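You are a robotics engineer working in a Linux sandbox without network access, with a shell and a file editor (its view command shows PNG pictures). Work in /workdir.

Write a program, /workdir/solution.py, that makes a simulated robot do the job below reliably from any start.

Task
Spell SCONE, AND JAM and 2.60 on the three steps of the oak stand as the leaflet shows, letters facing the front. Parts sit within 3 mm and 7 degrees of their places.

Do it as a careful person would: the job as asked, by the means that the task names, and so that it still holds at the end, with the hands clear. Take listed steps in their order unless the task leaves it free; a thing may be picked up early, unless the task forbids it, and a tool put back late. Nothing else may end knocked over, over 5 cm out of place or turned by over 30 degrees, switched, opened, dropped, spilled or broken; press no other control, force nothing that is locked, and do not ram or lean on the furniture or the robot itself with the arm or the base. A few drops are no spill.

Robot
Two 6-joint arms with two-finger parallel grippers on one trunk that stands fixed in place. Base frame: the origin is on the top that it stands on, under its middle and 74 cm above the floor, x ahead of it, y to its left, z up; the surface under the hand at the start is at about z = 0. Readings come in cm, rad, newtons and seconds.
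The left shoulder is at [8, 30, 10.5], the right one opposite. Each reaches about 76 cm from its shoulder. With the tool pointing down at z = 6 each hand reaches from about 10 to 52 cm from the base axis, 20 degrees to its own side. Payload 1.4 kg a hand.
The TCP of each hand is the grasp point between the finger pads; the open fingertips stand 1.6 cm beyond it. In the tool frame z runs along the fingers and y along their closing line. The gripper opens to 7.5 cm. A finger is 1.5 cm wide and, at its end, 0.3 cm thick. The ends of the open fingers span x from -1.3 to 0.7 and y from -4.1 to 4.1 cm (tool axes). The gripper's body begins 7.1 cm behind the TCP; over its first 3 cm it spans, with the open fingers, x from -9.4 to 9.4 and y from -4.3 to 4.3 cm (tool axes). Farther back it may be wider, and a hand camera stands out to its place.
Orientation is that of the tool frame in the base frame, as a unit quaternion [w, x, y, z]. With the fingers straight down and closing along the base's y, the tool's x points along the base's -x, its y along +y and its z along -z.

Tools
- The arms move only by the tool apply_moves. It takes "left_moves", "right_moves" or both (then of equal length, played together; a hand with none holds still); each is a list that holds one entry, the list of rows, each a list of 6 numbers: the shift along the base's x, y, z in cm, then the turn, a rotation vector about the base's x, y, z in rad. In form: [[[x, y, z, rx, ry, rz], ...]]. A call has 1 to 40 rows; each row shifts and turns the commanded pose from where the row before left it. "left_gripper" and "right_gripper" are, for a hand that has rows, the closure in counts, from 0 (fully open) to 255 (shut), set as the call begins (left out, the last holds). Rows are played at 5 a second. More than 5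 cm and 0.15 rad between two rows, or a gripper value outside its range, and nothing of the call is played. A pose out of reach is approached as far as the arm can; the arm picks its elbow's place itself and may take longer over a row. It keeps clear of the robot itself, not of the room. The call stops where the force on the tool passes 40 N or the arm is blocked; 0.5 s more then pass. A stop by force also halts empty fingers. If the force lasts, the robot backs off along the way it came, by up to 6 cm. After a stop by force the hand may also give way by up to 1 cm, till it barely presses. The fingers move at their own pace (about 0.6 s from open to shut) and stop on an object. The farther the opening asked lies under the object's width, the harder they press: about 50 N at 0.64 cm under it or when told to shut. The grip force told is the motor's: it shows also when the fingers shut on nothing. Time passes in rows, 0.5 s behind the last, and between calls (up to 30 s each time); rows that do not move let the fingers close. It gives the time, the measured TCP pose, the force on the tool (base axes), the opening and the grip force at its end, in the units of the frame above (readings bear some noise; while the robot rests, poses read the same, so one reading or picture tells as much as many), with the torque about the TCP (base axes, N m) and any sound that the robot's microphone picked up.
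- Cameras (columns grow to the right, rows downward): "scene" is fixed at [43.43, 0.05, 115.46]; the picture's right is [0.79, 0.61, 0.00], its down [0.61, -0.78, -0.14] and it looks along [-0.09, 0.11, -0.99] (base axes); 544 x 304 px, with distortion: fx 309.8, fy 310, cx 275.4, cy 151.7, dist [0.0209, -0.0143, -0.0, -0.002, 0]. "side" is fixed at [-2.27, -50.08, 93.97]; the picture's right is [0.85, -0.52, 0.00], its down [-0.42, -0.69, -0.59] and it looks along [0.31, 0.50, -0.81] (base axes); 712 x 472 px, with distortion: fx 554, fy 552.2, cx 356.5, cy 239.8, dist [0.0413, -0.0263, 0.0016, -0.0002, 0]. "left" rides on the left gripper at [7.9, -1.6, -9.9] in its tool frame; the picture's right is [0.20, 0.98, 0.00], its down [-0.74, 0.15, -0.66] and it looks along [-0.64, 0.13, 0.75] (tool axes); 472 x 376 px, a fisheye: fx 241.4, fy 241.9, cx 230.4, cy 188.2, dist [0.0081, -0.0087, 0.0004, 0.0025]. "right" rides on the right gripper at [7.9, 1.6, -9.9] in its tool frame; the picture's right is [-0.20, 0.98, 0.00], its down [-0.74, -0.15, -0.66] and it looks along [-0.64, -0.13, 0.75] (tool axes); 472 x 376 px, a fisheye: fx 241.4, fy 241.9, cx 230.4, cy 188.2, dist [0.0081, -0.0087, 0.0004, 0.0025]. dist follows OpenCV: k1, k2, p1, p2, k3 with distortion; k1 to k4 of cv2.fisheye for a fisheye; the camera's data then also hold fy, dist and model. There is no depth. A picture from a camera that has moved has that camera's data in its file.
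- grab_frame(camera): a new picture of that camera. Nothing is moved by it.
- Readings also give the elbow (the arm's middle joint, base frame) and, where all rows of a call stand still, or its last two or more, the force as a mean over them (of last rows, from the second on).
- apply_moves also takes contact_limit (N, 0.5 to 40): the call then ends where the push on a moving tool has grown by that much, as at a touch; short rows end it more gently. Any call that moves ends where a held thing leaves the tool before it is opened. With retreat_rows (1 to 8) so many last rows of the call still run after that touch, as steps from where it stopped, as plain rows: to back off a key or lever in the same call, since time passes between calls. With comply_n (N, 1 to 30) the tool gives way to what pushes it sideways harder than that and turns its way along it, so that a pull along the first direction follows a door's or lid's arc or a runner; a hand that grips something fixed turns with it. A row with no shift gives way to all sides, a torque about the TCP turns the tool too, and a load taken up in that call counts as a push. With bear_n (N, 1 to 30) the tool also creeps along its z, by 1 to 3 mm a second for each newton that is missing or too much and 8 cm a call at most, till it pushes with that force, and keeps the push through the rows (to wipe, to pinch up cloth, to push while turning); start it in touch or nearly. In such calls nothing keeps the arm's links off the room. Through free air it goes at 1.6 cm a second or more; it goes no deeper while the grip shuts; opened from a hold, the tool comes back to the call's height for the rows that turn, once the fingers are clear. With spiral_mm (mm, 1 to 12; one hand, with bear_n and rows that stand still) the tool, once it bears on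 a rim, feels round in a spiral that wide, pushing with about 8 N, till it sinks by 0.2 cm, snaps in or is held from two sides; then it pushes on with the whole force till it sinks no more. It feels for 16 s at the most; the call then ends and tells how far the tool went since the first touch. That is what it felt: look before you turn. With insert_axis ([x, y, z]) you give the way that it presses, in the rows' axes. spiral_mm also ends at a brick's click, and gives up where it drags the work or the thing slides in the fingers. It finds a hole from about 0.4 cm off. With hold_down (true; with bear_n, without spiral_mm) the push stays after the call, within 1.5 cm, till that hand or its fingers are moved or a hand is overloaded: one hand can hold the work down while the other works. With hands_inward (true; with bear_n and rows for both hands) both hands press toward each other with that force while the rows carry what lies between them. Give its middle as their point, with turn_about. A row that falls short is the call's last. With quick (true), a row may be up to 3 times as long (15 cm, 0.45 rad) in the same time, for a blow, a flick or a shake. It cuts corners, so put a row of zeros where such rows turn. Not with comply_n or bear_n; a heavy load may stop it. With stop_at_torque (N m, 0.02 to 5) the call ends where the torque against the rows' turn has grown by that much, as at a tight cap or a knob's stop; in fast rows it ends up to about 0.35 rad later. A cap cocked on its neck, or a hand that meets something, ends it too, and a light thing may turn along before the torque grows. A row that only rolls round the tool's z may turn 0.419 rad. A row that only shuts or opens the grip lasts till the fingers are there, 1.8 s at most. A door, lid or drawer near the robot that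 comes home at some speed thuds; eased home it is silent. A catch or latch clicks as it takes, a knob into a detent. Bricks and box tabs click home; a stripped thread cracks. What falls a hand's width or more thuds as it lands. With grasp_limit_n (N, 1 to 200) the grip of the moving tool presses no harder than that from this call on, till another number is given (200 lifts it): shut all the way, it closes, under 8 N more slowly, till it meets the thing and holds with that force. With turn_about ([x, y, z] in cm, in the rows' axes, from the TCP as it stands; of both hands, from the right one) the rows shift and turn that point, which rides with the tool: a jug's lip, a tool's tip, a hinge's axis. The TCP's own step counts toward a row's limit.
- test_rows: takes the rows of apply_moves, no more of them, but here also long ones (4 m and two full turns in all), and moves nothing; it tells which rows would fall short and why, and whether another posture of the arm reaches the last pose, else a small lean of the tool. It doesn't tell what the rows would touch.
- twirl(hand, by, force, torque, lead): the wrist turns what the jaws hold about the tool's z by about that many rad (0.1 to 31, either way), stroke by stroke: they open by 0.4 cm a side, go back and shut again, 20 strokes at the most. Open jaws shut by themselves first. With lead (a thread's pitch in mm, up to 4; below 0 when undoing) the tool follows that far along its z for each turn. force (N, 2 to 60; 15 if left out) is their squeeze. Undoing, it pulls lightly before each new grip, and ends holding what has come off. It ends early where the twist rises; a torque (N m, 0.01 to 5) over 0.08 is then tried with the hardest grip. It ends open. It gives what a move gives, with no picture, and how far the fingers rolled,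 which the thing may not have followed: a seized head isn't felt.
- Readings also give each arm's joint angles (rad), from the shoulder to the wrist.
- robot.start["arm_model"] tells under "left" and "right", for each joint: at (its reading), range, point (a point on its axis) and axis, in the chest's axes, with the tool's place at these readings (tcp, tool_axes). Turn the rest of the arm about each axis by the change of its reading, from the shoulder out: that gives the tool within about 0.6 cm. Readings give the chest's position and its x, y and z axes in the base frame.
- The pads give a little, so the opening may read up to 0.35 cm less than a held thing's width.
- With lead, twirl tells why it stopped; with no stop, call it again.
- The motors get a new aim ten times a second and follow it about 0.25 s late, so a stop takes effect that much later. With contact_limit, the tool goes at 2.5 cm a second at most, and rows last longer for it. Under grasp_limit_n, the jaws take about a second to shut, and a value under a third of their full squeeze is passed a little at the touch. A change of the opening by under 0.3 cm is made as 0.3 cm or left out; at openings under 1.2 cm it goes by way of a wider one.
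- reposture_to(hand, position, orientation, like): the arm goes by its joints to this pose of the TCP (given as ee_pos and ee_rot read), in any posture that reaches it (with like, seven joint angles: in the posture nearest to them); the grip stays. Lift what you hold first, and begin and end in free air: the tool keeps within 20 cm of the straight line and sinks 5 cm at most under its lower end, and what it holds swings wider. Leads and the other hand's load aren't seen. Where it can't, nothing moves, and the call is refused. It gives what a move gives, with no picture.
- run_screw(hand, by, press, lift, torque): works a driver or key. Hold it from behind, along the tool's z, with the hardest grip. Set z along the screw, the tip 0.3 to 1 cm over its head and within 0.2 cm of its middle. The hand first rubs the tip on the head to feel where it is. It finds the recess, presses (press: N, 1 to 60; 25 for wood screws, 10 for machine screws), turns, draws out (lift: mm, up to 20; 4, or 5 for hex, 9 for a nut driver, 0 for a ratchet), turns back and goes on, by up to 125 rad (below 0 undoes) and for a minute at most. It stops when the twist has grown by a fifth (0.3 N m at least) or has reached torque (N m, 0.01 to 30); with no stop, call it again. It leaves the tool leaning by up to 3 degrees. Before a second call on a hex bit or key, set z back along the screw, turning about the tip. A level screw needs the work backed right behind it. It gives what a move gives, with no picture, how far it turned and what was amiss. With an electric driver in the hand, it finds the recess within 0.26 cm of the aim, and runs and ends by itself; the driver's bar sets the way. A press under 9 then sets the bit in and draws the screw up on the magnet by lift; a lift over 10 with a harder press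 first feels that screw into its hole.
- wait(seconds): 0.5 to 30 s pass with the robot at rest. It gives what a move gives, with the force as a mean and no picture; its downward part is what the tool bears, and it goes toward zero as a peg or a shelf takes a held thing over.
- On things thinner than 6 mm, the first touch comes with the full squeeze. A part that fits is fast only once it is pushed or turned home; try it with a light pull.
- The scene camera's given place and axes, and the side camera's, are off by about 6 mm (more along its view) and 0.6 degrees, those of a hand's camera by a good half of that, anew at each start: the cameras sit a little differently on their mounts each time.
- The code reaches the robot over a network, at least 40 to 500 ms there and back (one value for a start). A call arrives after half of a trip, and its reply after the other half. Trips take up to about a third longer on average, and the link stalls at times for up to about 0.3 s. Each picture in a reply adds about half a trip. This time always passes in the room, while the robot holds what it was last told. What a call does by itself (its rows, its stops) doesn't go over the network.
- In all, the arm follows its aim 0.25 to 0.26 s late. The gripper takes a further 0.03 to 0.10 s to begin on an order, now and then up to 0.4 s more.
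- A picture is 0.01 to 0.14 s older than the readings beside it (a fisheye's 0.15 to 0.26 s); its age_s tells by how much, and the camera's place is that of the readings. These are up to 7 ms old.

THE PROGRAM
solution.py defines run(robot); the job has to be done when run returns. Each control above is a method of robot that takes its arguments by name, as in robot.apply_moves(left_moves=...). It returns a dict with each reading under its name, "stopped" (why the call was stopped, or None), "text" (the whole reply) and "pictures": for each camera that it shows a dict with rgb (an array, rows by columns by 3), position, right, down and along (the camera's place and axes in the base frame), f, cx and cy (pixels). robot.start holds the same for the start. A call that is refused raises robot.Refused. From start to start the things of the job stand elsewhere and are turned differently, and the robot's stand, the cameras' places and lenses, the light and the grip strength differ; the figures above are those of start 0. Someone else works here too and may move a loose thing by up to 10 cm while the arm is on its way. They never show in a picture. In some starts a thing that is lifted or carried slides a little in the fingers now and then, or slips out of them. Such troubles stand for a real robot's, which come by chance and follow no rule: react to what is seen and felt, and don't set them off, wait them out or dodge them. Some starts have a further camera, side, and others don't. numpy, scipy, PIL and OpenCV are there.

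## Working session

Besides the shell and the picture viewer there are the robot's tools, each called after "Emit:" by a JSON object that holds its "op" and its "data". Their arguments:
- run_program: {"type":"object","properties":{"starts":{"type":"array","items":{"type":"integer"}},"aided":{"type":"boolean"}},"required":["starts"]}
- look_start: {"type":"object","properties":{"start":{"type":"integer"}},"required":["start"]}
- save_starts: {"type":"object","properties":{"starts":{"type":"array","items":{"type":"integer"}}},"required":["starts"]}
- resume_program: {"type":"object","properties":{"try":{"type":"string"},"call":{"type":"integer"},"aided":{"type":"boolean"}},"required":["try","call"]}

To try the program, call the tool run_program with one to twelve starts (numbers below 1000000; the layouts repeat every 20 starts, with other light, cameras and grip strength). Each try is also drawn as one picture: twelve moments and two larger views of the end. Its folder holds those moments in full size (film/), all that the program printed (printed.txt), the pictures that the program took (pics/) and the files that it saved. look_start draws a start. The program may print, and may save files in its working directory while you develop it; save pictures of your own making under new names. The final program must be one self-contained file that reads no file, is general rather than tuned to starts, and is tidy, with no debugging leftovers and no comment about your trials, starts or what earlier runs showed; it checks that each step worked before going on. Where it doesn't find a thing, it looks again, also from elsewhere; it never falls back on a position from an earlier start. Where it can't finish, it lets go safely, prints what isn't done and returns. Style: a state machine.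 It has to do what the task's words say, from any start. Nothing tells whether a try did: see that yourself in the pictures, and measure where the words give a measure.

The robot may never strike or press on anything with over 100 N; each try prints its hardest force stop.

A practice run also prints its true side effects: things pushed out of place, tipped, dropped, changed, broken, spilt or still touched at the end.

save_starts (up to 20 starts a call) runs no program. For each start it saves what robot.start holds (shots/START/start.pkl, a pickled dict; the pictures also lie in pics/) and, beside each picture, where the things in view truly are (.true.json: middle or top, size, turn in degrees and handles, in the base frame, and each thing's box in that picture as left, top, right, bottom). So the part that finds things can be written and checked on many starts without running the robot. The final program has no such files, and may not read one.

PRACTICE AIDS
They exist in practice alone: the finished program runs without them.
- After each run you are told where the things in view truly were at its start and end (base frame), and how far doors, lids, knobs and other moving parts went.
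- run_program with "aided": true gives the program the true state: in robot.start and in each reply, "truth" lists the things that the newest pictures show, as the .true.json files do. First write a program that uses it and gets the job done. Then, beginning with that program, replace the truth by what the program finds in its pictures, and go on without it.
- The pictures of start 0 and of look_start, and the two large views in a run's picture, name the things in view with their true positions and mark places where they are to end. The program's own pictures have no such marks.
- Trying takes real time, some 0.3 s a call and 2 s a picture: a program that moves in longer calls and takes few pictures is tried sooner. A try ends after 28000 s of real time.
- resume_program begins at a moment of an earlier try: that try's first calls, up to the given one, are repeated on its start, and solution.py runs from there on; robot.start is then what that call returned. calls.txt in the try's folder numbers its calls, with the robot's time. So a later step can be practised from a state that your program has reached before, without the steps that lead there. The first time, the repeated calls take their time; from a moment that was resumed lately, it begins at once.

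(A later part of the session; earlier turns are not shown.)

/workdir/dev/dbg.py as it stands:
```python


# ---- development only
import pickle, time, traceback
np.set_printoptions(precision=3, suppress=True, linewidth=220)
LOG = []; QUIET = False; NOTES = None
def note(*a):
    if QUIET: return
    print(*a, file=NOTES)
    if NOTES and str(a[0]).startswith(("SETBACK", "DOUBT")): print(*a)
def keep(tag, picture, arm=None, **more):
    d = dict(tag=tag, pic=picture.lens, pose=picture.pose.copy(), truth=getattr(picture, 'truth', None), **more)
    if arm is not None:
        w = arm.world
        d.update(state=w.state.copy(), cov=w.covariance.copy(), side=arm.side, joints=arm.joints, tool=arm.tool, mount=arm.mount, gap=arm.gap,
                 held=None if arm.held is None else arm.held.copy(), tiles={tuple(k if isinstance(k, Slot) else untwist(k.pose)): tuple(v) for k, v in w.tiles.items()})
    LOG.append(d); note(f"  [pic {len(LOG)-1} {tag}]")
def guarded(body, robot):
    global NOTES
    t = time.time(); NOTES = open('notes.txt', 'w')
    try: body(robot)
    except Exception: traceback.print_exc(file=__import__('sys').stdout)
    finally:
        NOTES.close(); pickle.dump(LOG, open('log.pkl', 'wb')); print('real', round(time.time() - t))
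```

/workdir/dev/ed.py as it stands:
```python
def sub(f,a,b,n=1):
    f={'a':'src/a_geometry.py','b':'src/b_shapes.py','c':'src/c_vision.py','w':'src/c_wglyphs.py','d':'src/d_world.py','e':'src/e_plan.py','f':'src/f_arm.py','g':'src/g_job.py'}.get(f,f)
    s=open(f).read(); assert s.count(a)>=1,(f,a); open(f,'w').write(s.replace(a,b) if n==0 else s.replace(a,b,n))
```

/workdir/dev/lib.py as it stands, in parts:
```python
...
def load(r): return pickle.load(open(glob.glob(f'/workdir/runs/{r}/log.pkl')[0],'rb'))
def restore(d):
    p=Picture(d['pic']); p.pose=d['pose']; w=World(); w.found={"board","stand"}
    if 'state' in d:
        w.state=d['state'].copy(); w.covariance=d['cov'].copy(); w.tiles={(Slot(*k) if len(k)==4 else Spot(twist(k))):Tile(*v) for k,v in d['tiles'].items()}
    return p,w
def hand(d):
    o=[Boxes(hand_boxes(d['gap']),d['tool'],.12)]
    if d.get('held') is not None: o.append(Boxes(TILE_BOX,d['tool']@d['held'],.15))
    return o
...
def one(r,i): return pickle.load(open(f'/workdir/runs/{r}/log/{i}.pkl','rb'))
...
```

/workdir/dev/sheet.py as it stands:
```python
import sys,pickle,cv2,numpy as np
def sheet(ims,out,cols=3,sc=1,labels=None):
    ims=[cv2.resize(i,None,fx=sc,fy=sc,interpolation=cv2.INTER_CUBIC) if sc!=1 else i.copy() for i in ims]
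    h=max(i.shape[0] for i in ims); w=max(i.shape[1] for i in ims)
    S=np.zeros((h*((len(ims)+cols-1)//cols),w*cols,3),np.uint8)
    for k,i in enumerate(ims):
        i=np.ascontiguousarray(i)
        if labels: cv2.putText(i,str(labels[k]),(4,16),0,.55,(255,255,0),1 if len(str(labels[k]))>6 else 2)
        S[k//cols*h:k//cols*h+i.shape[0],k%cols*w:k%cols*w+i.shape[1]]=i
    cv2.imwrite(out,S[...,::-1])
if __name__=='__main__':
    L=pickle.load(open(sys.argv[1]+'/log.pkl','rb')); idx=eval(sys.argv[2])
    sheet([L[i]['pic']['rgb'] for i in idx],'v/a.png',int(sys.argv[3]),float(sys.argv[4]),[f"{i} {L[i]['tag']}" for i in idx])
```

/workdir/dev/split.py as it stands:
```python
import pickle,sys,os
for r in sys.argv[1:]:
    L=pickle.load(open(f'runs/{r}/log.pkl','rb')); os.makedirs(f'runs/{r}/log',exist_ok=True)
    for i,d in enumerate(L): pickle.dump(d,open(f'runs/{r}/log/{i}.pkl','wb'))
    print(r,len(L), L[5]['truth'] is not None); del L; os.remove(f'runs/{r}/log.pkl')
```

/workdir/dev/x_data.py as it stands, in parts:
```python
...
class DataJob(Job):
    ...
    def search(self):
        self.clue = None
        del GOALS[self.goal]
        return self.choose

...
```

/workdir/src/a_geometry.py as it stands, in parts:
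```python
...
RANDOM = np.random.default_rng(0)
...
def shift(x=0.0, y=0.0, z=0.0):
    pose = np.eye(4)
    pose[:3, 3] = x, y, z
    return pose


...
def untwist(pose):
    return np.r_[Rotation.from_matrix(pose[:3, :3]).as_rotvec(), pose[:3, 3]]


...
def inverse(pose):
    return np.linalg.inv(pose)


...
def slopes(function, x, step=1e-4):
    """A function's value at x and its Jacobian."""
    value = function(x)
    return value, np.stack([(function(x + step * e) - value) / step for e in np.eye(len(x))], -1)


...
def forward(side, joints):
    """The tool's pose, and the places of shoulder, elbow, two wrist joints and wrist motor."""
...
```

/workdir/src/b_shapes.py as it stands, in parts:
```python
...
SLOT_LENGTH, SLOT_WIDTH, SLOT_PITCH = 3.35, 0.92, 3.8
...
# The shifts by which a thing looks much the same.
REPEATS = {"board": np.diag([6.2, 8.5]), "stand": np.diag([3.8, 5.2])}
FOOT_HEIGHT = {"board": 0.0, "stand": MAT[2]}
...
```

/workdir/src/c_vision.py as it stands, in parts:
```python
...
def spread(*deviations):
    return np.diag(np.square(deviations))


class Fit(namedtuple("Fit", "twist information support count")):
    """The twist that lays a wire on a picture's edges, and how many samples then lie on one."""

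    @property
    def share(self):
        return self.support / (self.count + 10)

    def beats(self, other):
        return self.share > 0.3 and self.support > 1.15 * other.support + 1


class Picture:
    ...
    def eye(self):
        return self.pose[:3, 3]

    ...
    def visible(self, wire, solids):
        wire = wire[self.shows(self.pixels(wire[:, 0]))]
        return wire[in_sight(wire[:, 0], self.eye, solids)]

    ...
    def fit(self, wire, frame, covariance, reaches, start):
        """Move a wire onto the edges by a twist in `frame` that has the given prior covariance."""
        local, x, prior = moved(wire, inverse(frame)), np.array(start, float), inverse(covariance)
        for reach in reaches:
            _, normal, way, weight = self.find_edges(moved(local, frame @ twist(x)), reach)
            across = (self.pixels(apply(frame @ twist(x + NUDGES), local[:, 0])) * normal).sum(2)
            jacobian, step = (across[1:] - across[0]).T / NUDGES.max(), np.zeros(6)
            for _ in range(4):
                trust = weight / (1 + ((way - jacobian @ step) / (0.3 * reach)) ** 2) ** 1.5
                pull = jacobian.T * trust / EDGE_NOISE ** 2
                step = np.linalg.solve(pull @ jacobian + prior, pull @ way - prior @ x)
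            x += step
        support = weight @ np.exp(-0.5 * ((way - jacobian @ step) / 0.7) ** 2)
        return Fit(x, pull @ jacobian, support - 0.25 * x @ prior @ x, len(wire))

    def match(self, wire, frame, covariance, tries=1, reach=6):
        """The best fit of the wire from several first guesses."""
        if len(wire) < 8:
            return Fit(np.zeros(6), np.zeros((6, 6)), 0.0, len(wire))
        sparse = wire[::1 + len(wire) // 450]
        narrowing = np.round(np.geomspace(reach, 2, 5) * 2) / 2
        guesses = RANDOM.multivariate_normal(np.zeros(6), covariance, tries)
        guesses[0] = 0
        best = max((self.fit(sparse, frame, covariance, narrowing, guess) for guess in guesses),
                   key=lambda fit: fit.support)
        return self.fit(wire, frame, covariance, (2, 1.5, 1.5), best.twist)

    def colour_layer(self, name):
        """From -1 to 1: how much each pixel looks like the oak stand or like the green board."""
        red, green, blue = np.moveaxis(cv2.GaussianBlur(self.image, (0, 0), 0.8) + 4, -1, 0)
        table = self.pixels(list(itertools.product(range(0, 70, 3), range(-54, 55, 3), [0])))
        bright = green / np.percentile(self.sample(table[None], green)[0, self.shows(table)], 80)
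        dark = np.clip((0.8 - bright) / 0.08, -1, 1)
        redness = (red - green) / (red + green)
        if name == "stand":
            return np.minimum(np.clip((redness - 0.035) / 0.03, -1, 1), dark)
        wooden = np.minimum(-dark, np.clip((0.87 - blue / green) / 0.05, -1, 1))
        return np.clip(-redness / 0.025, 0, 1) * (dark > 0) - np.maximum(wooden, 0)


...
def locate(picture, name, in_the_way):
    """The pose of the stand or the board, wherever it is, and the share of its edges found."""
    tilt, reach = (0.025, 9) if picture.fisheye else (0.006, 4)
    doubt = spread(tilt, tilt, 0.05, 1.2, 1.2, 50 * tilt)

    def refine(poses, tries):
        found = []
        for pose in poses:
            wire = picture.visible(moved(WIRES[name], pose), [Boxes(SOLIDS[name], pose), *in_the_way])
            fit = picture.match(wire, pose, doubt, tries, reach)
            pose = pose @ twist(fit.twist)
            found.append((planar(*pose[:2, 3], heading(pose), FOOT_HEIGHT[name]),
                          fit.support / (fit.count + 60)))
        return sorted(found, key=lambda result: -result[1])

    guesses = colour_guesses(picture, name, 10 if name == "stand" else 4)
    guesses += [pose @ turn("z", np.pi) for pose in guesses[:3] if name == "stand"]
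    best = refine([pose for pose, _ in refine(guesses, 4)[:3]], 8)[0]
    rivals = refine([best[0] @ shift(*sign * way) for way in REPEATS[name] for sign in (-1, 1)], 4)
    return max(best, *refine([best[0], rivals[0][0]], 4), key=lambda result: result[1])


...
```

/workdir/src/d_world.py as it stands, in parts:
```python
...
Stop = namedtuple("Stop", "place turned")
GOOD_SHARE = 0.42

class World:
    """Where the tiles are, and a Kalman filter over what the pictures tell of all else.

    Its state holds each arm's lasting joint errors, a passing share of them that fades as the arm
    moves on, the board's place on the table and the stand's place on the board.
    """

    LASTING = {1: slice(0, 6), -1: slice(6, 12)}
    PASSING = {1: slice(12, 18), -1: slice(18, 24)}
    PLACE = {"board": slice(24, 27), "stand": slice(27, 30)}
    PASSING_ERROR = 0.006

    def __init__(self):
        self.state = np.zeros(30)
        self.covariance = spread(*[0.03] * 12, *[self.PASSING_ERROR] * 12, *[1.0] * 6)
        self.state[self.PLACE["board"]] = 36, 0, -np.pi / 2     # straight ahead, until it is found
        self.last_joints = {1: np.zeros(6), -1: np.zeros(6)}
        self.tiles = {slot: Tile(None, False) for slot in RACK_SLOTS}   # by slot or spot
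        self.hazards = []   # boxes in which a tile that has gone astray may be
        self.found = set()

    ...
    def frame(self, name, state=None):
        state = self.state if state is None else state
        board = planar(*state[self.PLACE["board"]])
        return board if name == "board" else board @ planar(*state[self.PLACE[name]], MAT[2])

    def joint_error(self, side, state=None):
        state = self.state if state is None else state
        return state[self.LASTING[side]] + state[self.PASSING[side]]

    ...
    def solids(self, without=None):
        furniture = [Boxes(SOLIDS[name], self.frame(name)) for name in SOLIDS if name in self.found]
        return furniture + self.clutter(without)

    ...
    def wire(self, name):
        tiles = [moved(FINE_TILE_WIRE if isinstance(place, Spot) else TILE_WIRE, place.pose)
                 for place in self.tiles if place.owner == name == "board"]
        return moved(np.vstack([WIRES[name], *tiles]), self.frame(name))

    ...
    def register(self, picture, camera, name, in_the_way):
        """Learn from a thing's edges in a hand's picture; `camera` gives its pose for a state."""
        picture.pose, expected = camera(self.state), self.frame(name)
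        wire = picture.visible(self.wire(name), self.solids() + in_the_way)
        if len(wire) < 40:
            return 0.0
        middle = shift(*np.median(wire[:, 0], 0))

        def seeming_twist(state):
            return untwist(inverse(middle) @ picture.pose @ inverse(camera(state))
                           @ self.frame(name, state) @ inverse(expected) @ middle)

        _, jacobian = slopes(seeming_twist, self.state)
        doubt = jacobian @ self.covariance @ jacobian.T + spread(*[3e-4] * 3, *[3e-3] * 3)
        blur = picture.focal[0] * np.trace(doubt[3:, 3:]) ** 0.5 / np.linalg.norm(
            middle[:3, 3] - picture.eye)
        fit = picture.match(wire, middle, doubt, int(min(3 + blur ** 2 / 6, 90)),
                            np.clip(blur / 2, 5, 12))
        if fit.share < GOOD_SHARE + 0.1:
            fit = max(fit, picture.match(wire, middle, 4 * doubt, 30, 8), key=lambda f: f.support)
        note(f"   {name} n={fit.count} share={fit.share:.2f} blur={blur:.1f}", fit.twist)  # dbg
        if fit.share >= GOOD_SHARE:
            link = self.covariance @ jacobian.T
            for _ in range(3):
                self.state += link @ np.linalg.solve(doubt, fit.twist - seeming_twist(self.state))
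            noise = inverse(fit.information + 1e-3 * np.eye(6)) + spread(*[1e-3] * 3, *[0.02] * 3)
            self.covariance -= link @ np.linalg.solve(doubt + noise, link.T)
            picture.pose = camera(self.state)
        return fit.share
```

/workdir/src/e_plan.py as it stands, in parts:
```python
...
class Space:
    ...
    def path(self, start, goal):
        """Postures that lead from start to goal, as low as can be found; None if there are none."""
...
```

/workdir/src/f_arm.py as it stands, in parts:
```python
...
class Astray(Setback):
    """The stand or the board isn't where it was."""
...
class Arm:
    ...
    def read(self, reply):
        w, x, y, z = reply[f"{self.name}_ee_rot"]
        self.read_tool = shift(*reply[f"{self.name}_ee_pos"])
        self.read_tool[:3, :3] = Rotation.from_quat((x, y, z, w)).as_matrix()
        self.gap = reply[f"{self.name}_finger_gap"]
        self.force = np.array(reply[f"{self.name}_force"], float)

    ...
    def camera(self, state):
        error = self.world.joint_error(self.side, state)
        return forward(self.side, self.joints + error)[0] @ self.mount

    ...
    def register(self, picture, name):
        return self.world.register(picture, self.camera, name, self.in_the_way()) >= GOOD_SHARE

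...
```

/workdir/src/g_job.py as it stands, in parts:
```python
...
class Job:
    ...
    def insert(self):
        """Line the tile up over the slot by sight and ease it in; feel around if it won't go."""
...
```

View /workdir/v/a.png

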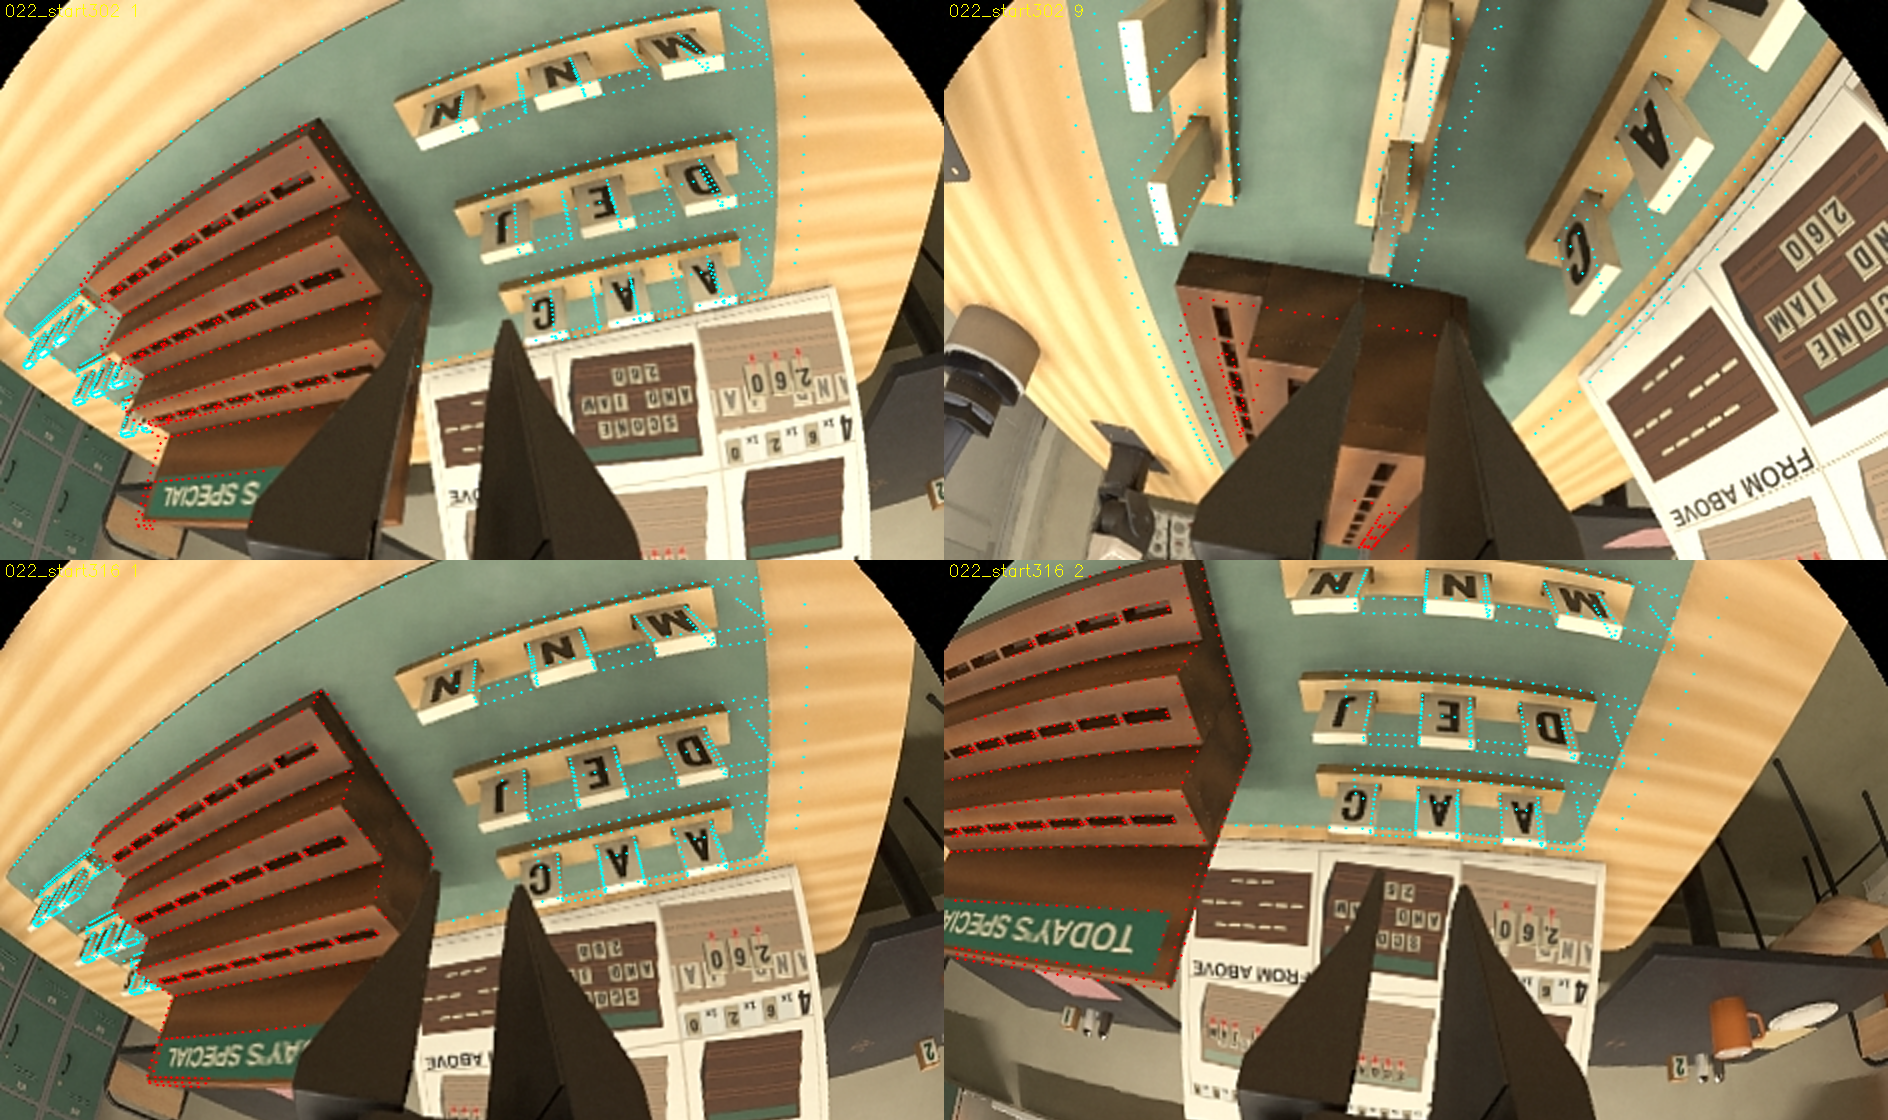

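```bash
cd /workdir; python3 dev/split.py 021_start217 >/dev/null; grep -E "share=|coarse|^STATE (loc|sur|carry|take)|setback|pic " runs/021_start217/notes.txt | cut -c1-100 | head -36; echo; grep -nE "share=0.[0-4]|setback|force on|^=====" runs/022_start311/notes.txt | cut -c1-130 | head -50
```

```text
STATE locate
coarse 0.6994649164624432 0.7422735214190446
  [pic 0 over]
coarse 0.7565142298024281 0.6020588744882946
   stand n=508 share=0.83 blur=41.7 [-0.012  0.02   0.     0.205  0.12  -0.004]
   board n=365 share=0.42 blur=10.5 [-0.003  0.001  0.092 -0.023  2.982  0.067]
STATE survey
   board n=634 share=0.50 blur=5.0 [-0.02  -0.017 -0.021  0.765 -2.394  0.113]
  [pic 1 board]
   stand n=448 share=0.37 blur=0.8 [ 0.023 -0.001  0.027  1.011 -0.561 -0.701]
   board n=542 share=0.63 blur=3.2 [-0.002 -0.004  0.015  0.35  -0.441 -0.058]
  [pic 2 board]
   stand n=434 share=0.37 blur=0.7 [ 0.016  0.005  0.013  0.229 -0.426 -0.475]
   board n=543 share=0.69 blur=3.2 [ 0.008 -0.002  0.002  0.13  -0.064  0.17 ]
  [pic 3 board]
   stand n=398 share=0.37 blur=0.6 [ 0.008  0.004  0.01   0.175 -0.355 -0.25 ]
   board n=822 share=0.57 blur=21.6 [-0.025 -0.005  0.022 -1.538 -0.373 -0.029]
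  [pic 4 board]
   stand n=142 share=0.16 blur=0.8 [ 0.003  0.005 -0.009 -0.22   0.303  0.251]
   board n=544 share=0.72 blur=3.4 [-0.005  0.001 -0.005 -0.047 -0.238  0.06 ]
  [pic 5 board]
   stand n=83 share=0.08 blur=0.7 [-0.     0.    -0.     0.007 -0.008 -0.003]
STATE take
   board n=500 share=0.69 blur=6.7 [-0.003 -0.008 -0.003 -0.082 -0.369 -0.542]
  [pic 6 board]
   board n=402 share=0.68 blur=3.1 [-0.001  0.002  0.001 -0.073  0.049 -0.004]
  [pic 7 glance]
STATE carry
   stand n=199 share=0.23 blur=8.9 [ 0.023  0.005  0.001  0.354  0.817 -0.25 ]
  [pic 8 stand]
   stand n=201 share=0.21 blur=8.9 [ 0.021  0.004  0.003  0.171  0.809 -0.24 ]
  [pic 9 stand]
setback: the stand isn't where it was
STATE locate
coarse 0.28361830224260426 0.7758578055542023
  [pic 10 over]

14:   board n=739 share=0.43 blur=10.5 [ 0.001 -0.004 -0.06   1.026  0.424  0.063]
51:===== M cost 5.15 side 1 width 0.8 tilt 5 ('board', array([-35.2,  -8.5,   1. ]), array([0., 0., 1.]), False) ('stand', array([
84:   board n=42 share=0.46 blur=0.4 [-0.002 -0.002 -0.005 -0.057  0.02  -0.006]
90:   board n=788 share=0.44 blur=0.5 [ 0.001 -0.001  0.    -0.008 -0.014 -0.02 ]
105:===== 2 cost 7.05 side -1 width 0.8 tilt 5 ('board', array([35.2,  0. ,  1. ]), array([0., 0., 1.]), False) ('board', array([ 
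135:   board n=54 share=0.41 blur=1.0 [-0.     0.    -0.    -0.031 -0.007  0.002]
144:   board n=208 share=0.32 blur=1.0 [ 0.    -0.008  0.     0.138 -0.385 -0.241]
149:===== 2 cost 1.81 side -1 width 0.8 tilt 40 ('board', array([ 15.614, -19.822,  -0.001]), array([0.   , 0.002, 1.   ]), False)
160:   stand n=400 share=0.49 blur=3.1 [ 0.001  0.002  0.003 -0.102  0.107  0.028]
188:   board n=358 share=0.43 blur=0.4 [ 0.002  0.004  0.002 -0.113  0.044  0.12 ]
206:   board n=304 share=0.42 blur=0.5 [ 0.003  0.003 -0.003 -0.107  0.045  0.016]
209:===== C cost 0.59 side 1 width 0.8 tilt 15 ('board', array([-22.8,   8.5,   1. ]), array([0., 0., 1.]), False) ('stand', array
232:  > 13 rows t=194.0 gap=0.79 F=[-1.  -0.5  1.2]  stopped in row 10 (left hand): the force on the tool passed its limit at 45 N
239:   stand n=172 share=0.20 blur=4.4 [ 0.     0.017  0.068  0.59   1.536 -0.339]
250:   stand n=63 share=0.25 blur=7.9 [ 0.    -0.018  0.035  0.484  0.942  0.487]
256:   stand n=282 share=0.25 blur=3.0 [ 0.021  0.029  0.009 -1.515  0.825 -0.283]
260:===== 0 cost 0.00 side -1 width 0.8 tilt 5 ('board', array([29.,  0.,  1.]), array([0., 0., 1.]), False) ('stand', array([ 3.8
312:   board n=131 share=0.00 blur=0.4 [-0.     0.    -0.    -0.     0.     0.001]
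318:   board n=876 share=0.23 blur=0.4 [ 0.002  0.005 -0.007  0.115 -0.069  0.02 ]
323:   stand n=347 share=0.15 blur=6.4 [ 0.002 -0.007  0.021 -1.016  0.242  1.089]
324:   board n=230 share=0.30 blur=3.9 [-0.027  0.032  0.029 -2.639  0.15  -1.805]
330:   board n=168 share=0.28 blur=0.3 [-0.    -0.    -0.012  0.512 -0.028 -0.007]
336:   board n=314 share=0.10 blur=0.4 [-0.001 -0.001 -0.005  0.204  0.003 -0.04 ]
339:===== O cost 1.58 side -1 width 0.8 tilt 30 ('board', array([22.8,  8.5,  1. ]), array([0., 0., 1.]), False) ('stand', array([
368:   board n=422 share=0.12 blur=0.4 [ 0.001  0.    -0.013  0.533 -0.125  0.089]
373:   stand n=56 share=0.46 blur=10.3 [ 0.001  0.001  0.019 -0.273  0.6   -0.088]
374:   board n=272 share=0.32 blur=1.2 [ 0.003 -0.008 -0.049 -0.228 -0.007 -0.011]
380:   board n=359 share=0.23 blur=0.8 [-0.012  0.005 -0.009 -0.251 -0.223  0.144]
386:   board n=161 share=0.14 blur=1.0 [ 0.002 -0.001  0.002  0.053  0.134 -0.049]
389:===== E cost 0.81 side 1 width 0.8 tilt 20 ('board', array([-29.,   0.,   1.]), array([0., 0., 1.]), False) ('stand', array([7
419:   stand n=61 share=0.49 blur=2.7 [ 0.015  0.07  -0.017 -2.154  0.714 -0.405]
420:   board n=451 share=0.13 blur=2.1 [ 0.012 -0.009 -0.023  0.502 -0.169  0.224]
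438:===== 6 cost 0.00 side -1 width 0.8 tilt 5 ('board', array([35.2, -8.5,  1. ]), array([0., 0., 1.]), False) ('stand', array([ 
480:   board n=401 share=0.26 blur=0.7 [ 0.001  0.003 -0.012 -0.33   0.026 -0.005]
486:   board n=323 share=0.26 blur=1.4 [ 0.004  0.01  -0.024 -0.682 -0.388 -0.133]
489:===== S cost 2.08 side -1 width 0.8 tilt 35 ('board', array([35.2,  8.5,  1. ]), array([0., 0., 1.]), False) ('stand', array([
```

```bash
cd /workdir; grep -nE -A1 "share=0.[0-3]" runs/021_start213/notes.txt | grep -v "^--" | cut -c1-100 | head -24; echo;  grep -nE -A1 "share=0.[0-3]" runs/021_start210/notes.txt | grep -v "^--"| cut -c1-100 | head -16
```

```text
34:   board n=1073 share=0.28 blur=20.8 [-0.029 -0.043  0.072  0.658  0.452  0.118]
35-  [pic 3 board]
37:   board n=1073 share=0.29 blur=20.8 [-0.014 -0.045  0.072  1.244  0.677  0.659]
38-  [pic 4 board]
689:   board n=128 share=0.30 blur=6.4 [-0.007  0.014  0.006 -0.359  0.113 -0.613]
690-  [pic 74 glance]
701:   board n=228 share=0.36 blur=5.7 [-0.008  0.002  0.007  0.031 -0.123 -0.112]
702-  [pic 76 glance]
709:   board n=382 share=0.33 blur=5.8 [-0.007  0.008  0.004 -0.191  0.126 -0.279]
710-  [pic 77 glance]
715:   board n=207 share=0.32 blur=5.5 [-0.001  0.016  0.002 -0.301 -0.211 -0.548]
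716-  [pic 78 glance]
725:   board n=298 share=0.39 blur=5.5 [ 0.004  0.008  0.008 -0.666  0.237 -0.454]
726-  [pic 79 glance]
731:   board n=252 share=0.36 blur=6.3 [ 0.004  0.017  0.001 -0.796  0.093 -0.201]
732-  [pic 80 glance]
937:   board n=165 share=0.31 blur=5.3 [ 0.006  0.006  0.002 -0.298  0.117 -0.141]
938-  [pic 106 glance]
943:   board n=296 share=0.31 blur=5.4 [-0.011  0.005  0.005 -0.269  0.031  0.022]
944-  [pic 107 glance]
953:   board n=271 share=0.38 blur=5.2 [-0.007  0.008  0.008 -0.382  0.045 -0.049]
954-  [pic 108 glance]
1298:   board n=447 share=0.38 blur=0.4 [-0.004  0.006 -0.003 -0.123 -0.043  0.082]
1299-  [pic 146 glance]

1202:   board n=104 share=0.24 blur=0.5 [ 0.001 -0.001 -0.     0.003  0.019 -0.008]
1203-  [pic 135 glance]
1213:   board n=118 share=0.26 blur=0.6 [ 0.001  0.    -0.001 -0.002  0.033  0.007]
1214-  [pic 136 glance]
1264:   board n=124 share=0.35 blur=0.5 [-0.002 -0.     0.002 -0.005 -0.013 -0.013]
1265-  [pic 141 glance]
1334:   board n=150 share=0.34 blur=0.7 [-0.    -0.001  0.001 -0.106  0.054 -0.073]
1335-  [pic 150 glance]
1364:   board n=123 share=0.30 blur=0.7 [-0.     0.001 -0.    -0.015 -0.009 -0.049]
1365-  [pic 153 glance]
1397:   board n=132 share=0.36 blur=0.6 [-0.002  0.    -0.    -0.002 -0.164  0.023]
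1398-  [pic 156 glance]
1424:   board n=168 share=0.36 blur=0.5 [-0.    -0.003 -0.001 -0.046  0.03  -0.009]
1425-  [pic 159 glance]
1490:   board n=151 share=0.30 blur=0.7 [ 0.001 -0.001 -0.001 -0.032  0.069 -0.019]
1491-  [pic 166 glance]
```

```bash
cd /workdir; cat dev/ed.py; cp -r src /tmp/src_before; cat > dev/t_lock.py <<'E'
# first locks: survey pictures with a fresh filter and a state drawn from the prior
import sys,os; sys.path.insert(0,'dev')
from lib import *
import lib; lib.QUIET=True
if not os.path.exists('dev/lock.pkl'):
    D=[]
    for r in sorted(glob.glob('runs/01[23]_*')+glob.glob('runs/02*')):
        if r[9:] in('start302','start316','start311','start217'): continue
        L=load(r[5:])[:9] if os.path.exists(r+'/log.pkl') else [one(r[5:],i) for i in range(9)]
        seen=set()
        for d in L:
            if d['tag']=='board' and d['side'] not in seen and d['tool'][2,3]>17:
                p,w=restore(d); wire=p.visible(w.wire('board'),w.solids()+hand(d)); f=p.match(wire,shift(*np.median(wire[:,0],0)),spread(*[1e-3]*3,*[.02]*3),1,2)
                if f.share>.58: d['truth']=None; d['r']=r; d['share']=f.share; D.append(d); seen.add(d['side'])
    pickle.dump(D,open('dev/lock.pkl','wb'))
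D=pickle.load(open('dev/lock.pkl','rb')); rng=np.random.default_rng(int(sys.argv[1])); R=[]; t=time.time()
for d in D[int(sys.argv[1])%2::2]:
  for rep in range(int(sys.argv[2])):
    p,w=restore(d); true=inverse(w.frame('board'))@p.pose
    w.covariance=World().covariance; w.covariance[24:27,24:27]=spread(1.2,1.2,.012); w.covariance[27:,27:]=spread(2,2,.04)
    old=w.frame('stand'); w.state[:27]+=rng.multivariate_normal(np.zeros(27),w.covariance[:27,:27])*1.1
    cam=lambda s:forward(d['side'],d['joints']+w.joint_error(d['side'],s))[0]@d['mount']
    d2=dict(d,tool=cam(w.state)@inverse(d['mount']))
    try: s=w.register(p,cam,'board',hand(d2))
    except Exception as e: s=0; print(e)
    e=untwist(inverse(true)@inverse(w.frame('board'))@p.pose); R.append([s,np.linalg.norm(e[3:]),d['share']])
R=np.array(R); ok=R[:,0]>=GOOD_SHARE; print(len(R),'failed',(~ok).mean().round(3),'wrong',(ok&(R[:,1]>.35)).mean().round(3),np.round(R[ok&(R[:,1]>.35)],2).tolist()[:12],'%.2fs'%((time.time()-t)/len(R)))
E
export OMP_NUM_THREADS=1 OPENBLAS_NUM_THREADS=1; python3 dev/t_lock.py 0 0 2>/dev/null; (python3 dev/t_lock.py 0 3 & python3 dev/t_lock.py 1 3; wait)
```

```text
def sub(f,a,b,n=1):
    f={'a':'src/a_geometry.py','b':'src/b_shapes.py','c':'src/c_vision.py','w':'src/c_wglyphs.py','d':'src/d_world.py','e':'src/e_plan.py','f':'src/f_arm.py','g':'src/g_job.py'}.get(f,f)
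    s=open(f).read(); assert s.count(a)>=1,(f,a); open(f,'w').write(s.replace(a,b) if n==0 else s.replace(a,b,n))
99 failed 0.253 wrong 0.253 [[0.48, 2.36, 0.75], [0.51, 6.06, 0.75], [0.43, 2.79, 0.76], [0.54, 0.42, 0.71], [0.56, 0.52, 0.71], [0.52, 1.7, 0.73], [0.49, 1.74, 0.73], [0.43, 1.63, 0.71], [0.52, 2.02, 0.73], [0.53, 0.93, 0.68], [0.46, 0.68, 0.68], [0.5, 0.49, 0.65]] 0.89s
99 failed 0.273 wrong 0.192 [[0.53, 1.57, 0.68], [0.47, 0.46, 0.73], [0.43, 0.54, 0.77], [0.59, 0.5, 0.73], [0.43, 0.41, 0.68], [0.75, 1.0, 0.63], [0.75, 1.01, 0.63], [0.5, 2.27, 0.77], [0.5, 1.15, 0.77], [0.42, 3.06, 0.72], [0.46, 1.04, 0.72], [0.44, 2.23, 0.77]] 0.91s
```

```bash
cd /workdir; export OMP_NUM_THREADS=1 OPENBLAS_NUM_THREADS=1; python3 - <<'E'
import sys; sys.path.insert(0,'dev')
from ed import sub
sub('c','''        sparse = wire[::1 + len(wire) // 450]
        narrowing = np.round(np.geomspace(reach, 2, 5) * 2) / 2
        guesses = RANDOM.multivariate_normal(np.zeros(6), covariance, tries)
        guesses[0] = 0
        best = max((self.fit(sparse, frame, covariance, narrowing, guess) for guess in guesses),
                   key=lambda fit: fit.support)
        return self.fit(wire, frame, covariance, (2, 1.5, 1.5), best.twist)
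''','''        sparse, fits = wire[::1 + len(wire) // 450], []
        narrowing = np.round(np.geomspace(reach, 2, 5) * 2) / 2
        for k, guess in enumerate(RANDOM.multivariate_normal(np.zeros(6), covariance, tries)):
            if k > tries * HOP:
                guess = fits[RANDOM.integers(TOP)].twist + SC * guess * MASK
            fits.append(self.fit(sparse, frame, covariance, narrowing, guess * (k > 0)))
            fits.sort(key=lambda fit: -fit.support)
        return self.fit(wire, frame, covariance, (2, 1.5, 1.5), fits[0].twist)
''')
sub('c','EDGE_NOISE = 0.6','HOP,TOP,SC,MASK=eval(__import__("os").environ.get("P","1,1,1,1"))\nEDGE_NOISE = 0.6')
E
for P in "0.4,2,0.5,1" "0.4,2,0.6,np.array([0,0,0,1,1,0])" "0.4,2,0.6,np.array([.3,.3,.6,1,1,.3])"; do echo $P; export P; (python3 dev/t_lock.py 0 3 & python3 dev/t_lock.py 1 3; wait) | cut -c1-40; done
```

```text
0.4,2,0.5,1
99 failed 0.061 wrong 0.101 [[0.43, 2.86
99 failed 0.051 wrong 0.081 [[0.61, 0.45
0.4,2,0.6,np.array([0,0,0,1,1,0])
99 failed 0.051 wrong 0.091 [[0.75, 1.01
99 failed 0.071 wrong 0.111 [[0.51, 6.09
0.4,2,0.6,np.array([.3,.3,.6,1,1,.3])
99 failed 0.04 wrong 0.101 [[0.51, 6.08,
99 failed 0.071 wrong 0.081 [[0.47, 2.52
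```

```bash
cd /workdir; export OMP_NUM_THREADS=1 OPENBLAS_NUM_THREADS=1; python3 - <<'E'
import sys; sys.path.insert(0,'dev')
from ed import sub
sub('dev/t_lock.py',"R=np.array(R); ok=","R=np.array(R); R[R[:,0]>R[:,2]-.02,1]=0; ok=")
sub('d',"int(min(3 + blur ** 2 / 6, 90))","int(min(3 + blur ** 2 / DV, 540 / DV))")
sub('c','HOP,TOP,SC,MASK=','HOP,TOP,SC,MASK,DV=')
E
for P in "0.2,2,0.5,1,6" "0.3,3,0.45,1,3" "0.15,3,0.35,1,3"; do echo $P; export P; (python3 dev/t_lock.py 0 3 & python3 dev/t_lock.py 1 3; wait) | cut -c1-170; done
```

```text
0.2,2,0.5,1,6
99 failed 0.091 wrong 0.101 [[0.54, 1.03, 0.68], [0.55, 1.06, 0.69], [0.47, 4.35, 0.63], [0.51, 8.55, 0.74], [0.52, 2.17, 0.72], [0.43, 6.17, 0.77], [0.44, 7.12, 0.7], [0
99 failed 0.071 wrong 0.111 [[0.51, 6.08, 0.75], [0.52, 8.53, 0.76], [0.5, 8.48, 0.67], [0.43, 8.44, 0.63], [0.55, 0.68, 0.71], [0.47, 1.67, 0.75], [0.45, 8.49, 0.62], [0
0.3,3,0.45,1,3
99 failed 0.02 wrong 0.02 [[0.51, 8.54, 0.77], [0.55, 8.52, 0.75]] 1.74s
99 failed 0.01 wrong 0.04 [[0.43, 6.27, 0.63], [0.47, 1.45, 0.63], [0.58, 8.54, 0.75], [0.49, 8.42, 0.7]] 1.75s
0.15,3,0.35,1,3
99 failed 0.051 wrong 0.03 [[0.5, 8.46, 0.67], [0.45, 8.49, 0.62], [0.48, 8.59, 0.72]] 1.55s
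99 failed 0.081 wrong 0.04 [[0.47, 2.18, 0.63], [0.51, 8.53, 0.77], [0.49, 6.16, 0.73], [0.5, 1.18, 0.7]] 1.58s
```

```bash
cd /workdir; export OMP_NUM_THREADS=1 OPENBLAS_NUM_THREADS=1; python3 - <<'E'
import sys,re; sys.path.insert(0,'dev')
from ed import sub
s=open('src/c_vision.py').read()
s=re.sub(r'HOP,TOP.*\n','',s)
a=s.index('    def match(self'); b=s.index('    def colour_layer')
s=s[:a]+'''    def match(self, wire, frame, covariance, tries=1, reach=6, repeats=()):
        """The best fit of the wire from random guesses, and from beside the best of their fits."""
        if len(wire) < 8:
            return Fit(np.zeros(6), np.eye(6), 0.0, len(wire))
        sparse, fits = wire[::1 + len(wire) // 450], []
        narrowing = np.round(np.geomspace(reach, 2, 5) * 2) / 2

        def attempt(guess):
            fits.append(self.fit(sparse, frame, covariance, narrowing, guess))
            fits.sort(key=lambda fit: -fit.support)

        attempt(np.zeros(6))
        for guess in RANDOM.multivariate_normal(np.zeros(6), covariance, tries - 1):
            roaming = len(fits) < 3 + tries / 4
            attempt(guess if roaming else fits[RANDOM.integers(3)].twist + 0.45 * guess)
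        for way in repeats:
            attempt(fits[0].twist + np.r_[0, 0, 0, way])
        # Rivals that fit almost as well add to the doubt.
        ways = np.array([fit.twist - fits[0].twist for fit in fits])
        odds = np.exp([(fit.support - fits[0].support) / (1 + len(sparse) / 70) for fit in fits])
        best = self.fit(wire, frame, covariance, (2, 1.5, 1.5), fits[0].twist)
        return best._replace(noise=best.noise + ways.T * odds @ ways / odds.sum())

'''+s[b:]
s=s.replace('"twist information support count"','"twist noise support count"')
s=s.replace("return Fit(x, pull @ jacobian, support - 0.25 * x @ prior @ x, len(wire))","noise = inverse(pull @ jacobian + 1e-3 * np.eye(6))\n        return Fit(x, noise, support - 0.25 * x @ prior @ x, len(wire))")
s=s.replace("""    rivals = refine([best[0] @ shift(*sign * way) for way in REPEATS[name] for sign in (-1, 1)], 4)""","""    rivals = refine([best[0] @ shift(*way) for way in REPEATS[name]], 4)""")
open('src/c_vision.py','w').write(s)
sub('b','REPEATS = {"board": np.diag([6.2, 8.5]), "stand": np.diag([3.8, 5.2])}','''REPEATS = {name: np.array([(x, 0, 0), (-x, 0, 0), (0, y, 0), (0, -y, 0)])
           for name, x, y in (("board", 6.2, 8.5), ("stand", SLOT_PITCH, 5.2))}''')
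s=open('src/d_world.py').read()
a=s.index('        _, jacobian = slopes(')
s=s[:a]+'''        def search(covariance):
            doubt = jacobian @ covariance @ jacobian.T + spread(*[3e-4] * 3, *[3e-3] * 3)
            blur = picture.focal[0] * np.trace(doubt[3:, 3:]) ** 0.5 / np.linalg.norm(
                middle[:3, 3] - picture.eye)
            repeats = REPEATS[name] @ expected[:3, :3].T if blur > 12 else ()
            return covariance, doubt, picture.match(
                wire, middle, doubt, int(min(4 + blur ** 2 / 3, 180)), np.clip(blur / 2, 5, 12), repeats)

        _, jacobian = slopes(seeming_twist, self.state)
        covariance, doubt, fit = search(self.covariance)
        if fit.share < SURE_SHARE:
            wider = search(self.covariance + self.JOLT)
            if wider[2].beats(fit) and wider[2].share > GOOD_SHARE + 0.1:
                note(f"   JOLT from {fit.share:.2f}", fit.twist)  # dbg
                if np.linalg.norm((wider[2].twist - fit.twist)[3:]) > 2.0 > np.trace(doubt) ** 0.5:
                    raise Astray(f"the {name} isn't where it was")
                covariance, doubt, fit = wider
        note(f"   {name} n={fit.count} share={fit.share:.2f} doubt={np.trace(doubt) ** 0.5:.1f}", fit.twist)  # dbg
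        if fit.share >= GOOD_SHARE:
            link = covariance @ jacobian.T
            for _ in range(3):
                self.state += link @ np.linalg.solve(doubt, fit.twist - seeming_twist(self.state))
            noise = fit.noise + spread(*[1e-3] * 3, *[0.02] * 3)
            covariance = covariance - link @ np.linalg.solve(doubt + noise, link.T)
            self.covariance = (covariance + covariance.T) / 2
            picture.pose = camera(self.state)
        return fit.share
'''
s=s.replace("GOOD_SHARE = 0.42","GOOD_SHARE, SURE_SHARE = 0.42, 0.62     # of a thing's edges found in a picture")
s=s.replace("    PASSING_ERROR = 0.006\n","    PASSING_ERROR = 0.006\n    JOLT = spread(*[0.008] * 24, *[0.7, 0.7, 0.015] * 2)    # what a knock or a false match may do\n")
open('src/d_world.py','w').write(s)
E
unset P; (python3 dev/t_lock.py 0 3 & python3 dev/t_lock.py 1 3; wait) | cut -c1-170
```

```text
99 failed 0.01 wrong 0.01 [[0.51, 8.54, 0.77]] 1.92s
99 failed 0.0 wrong 0.0 [] 1.98s
```

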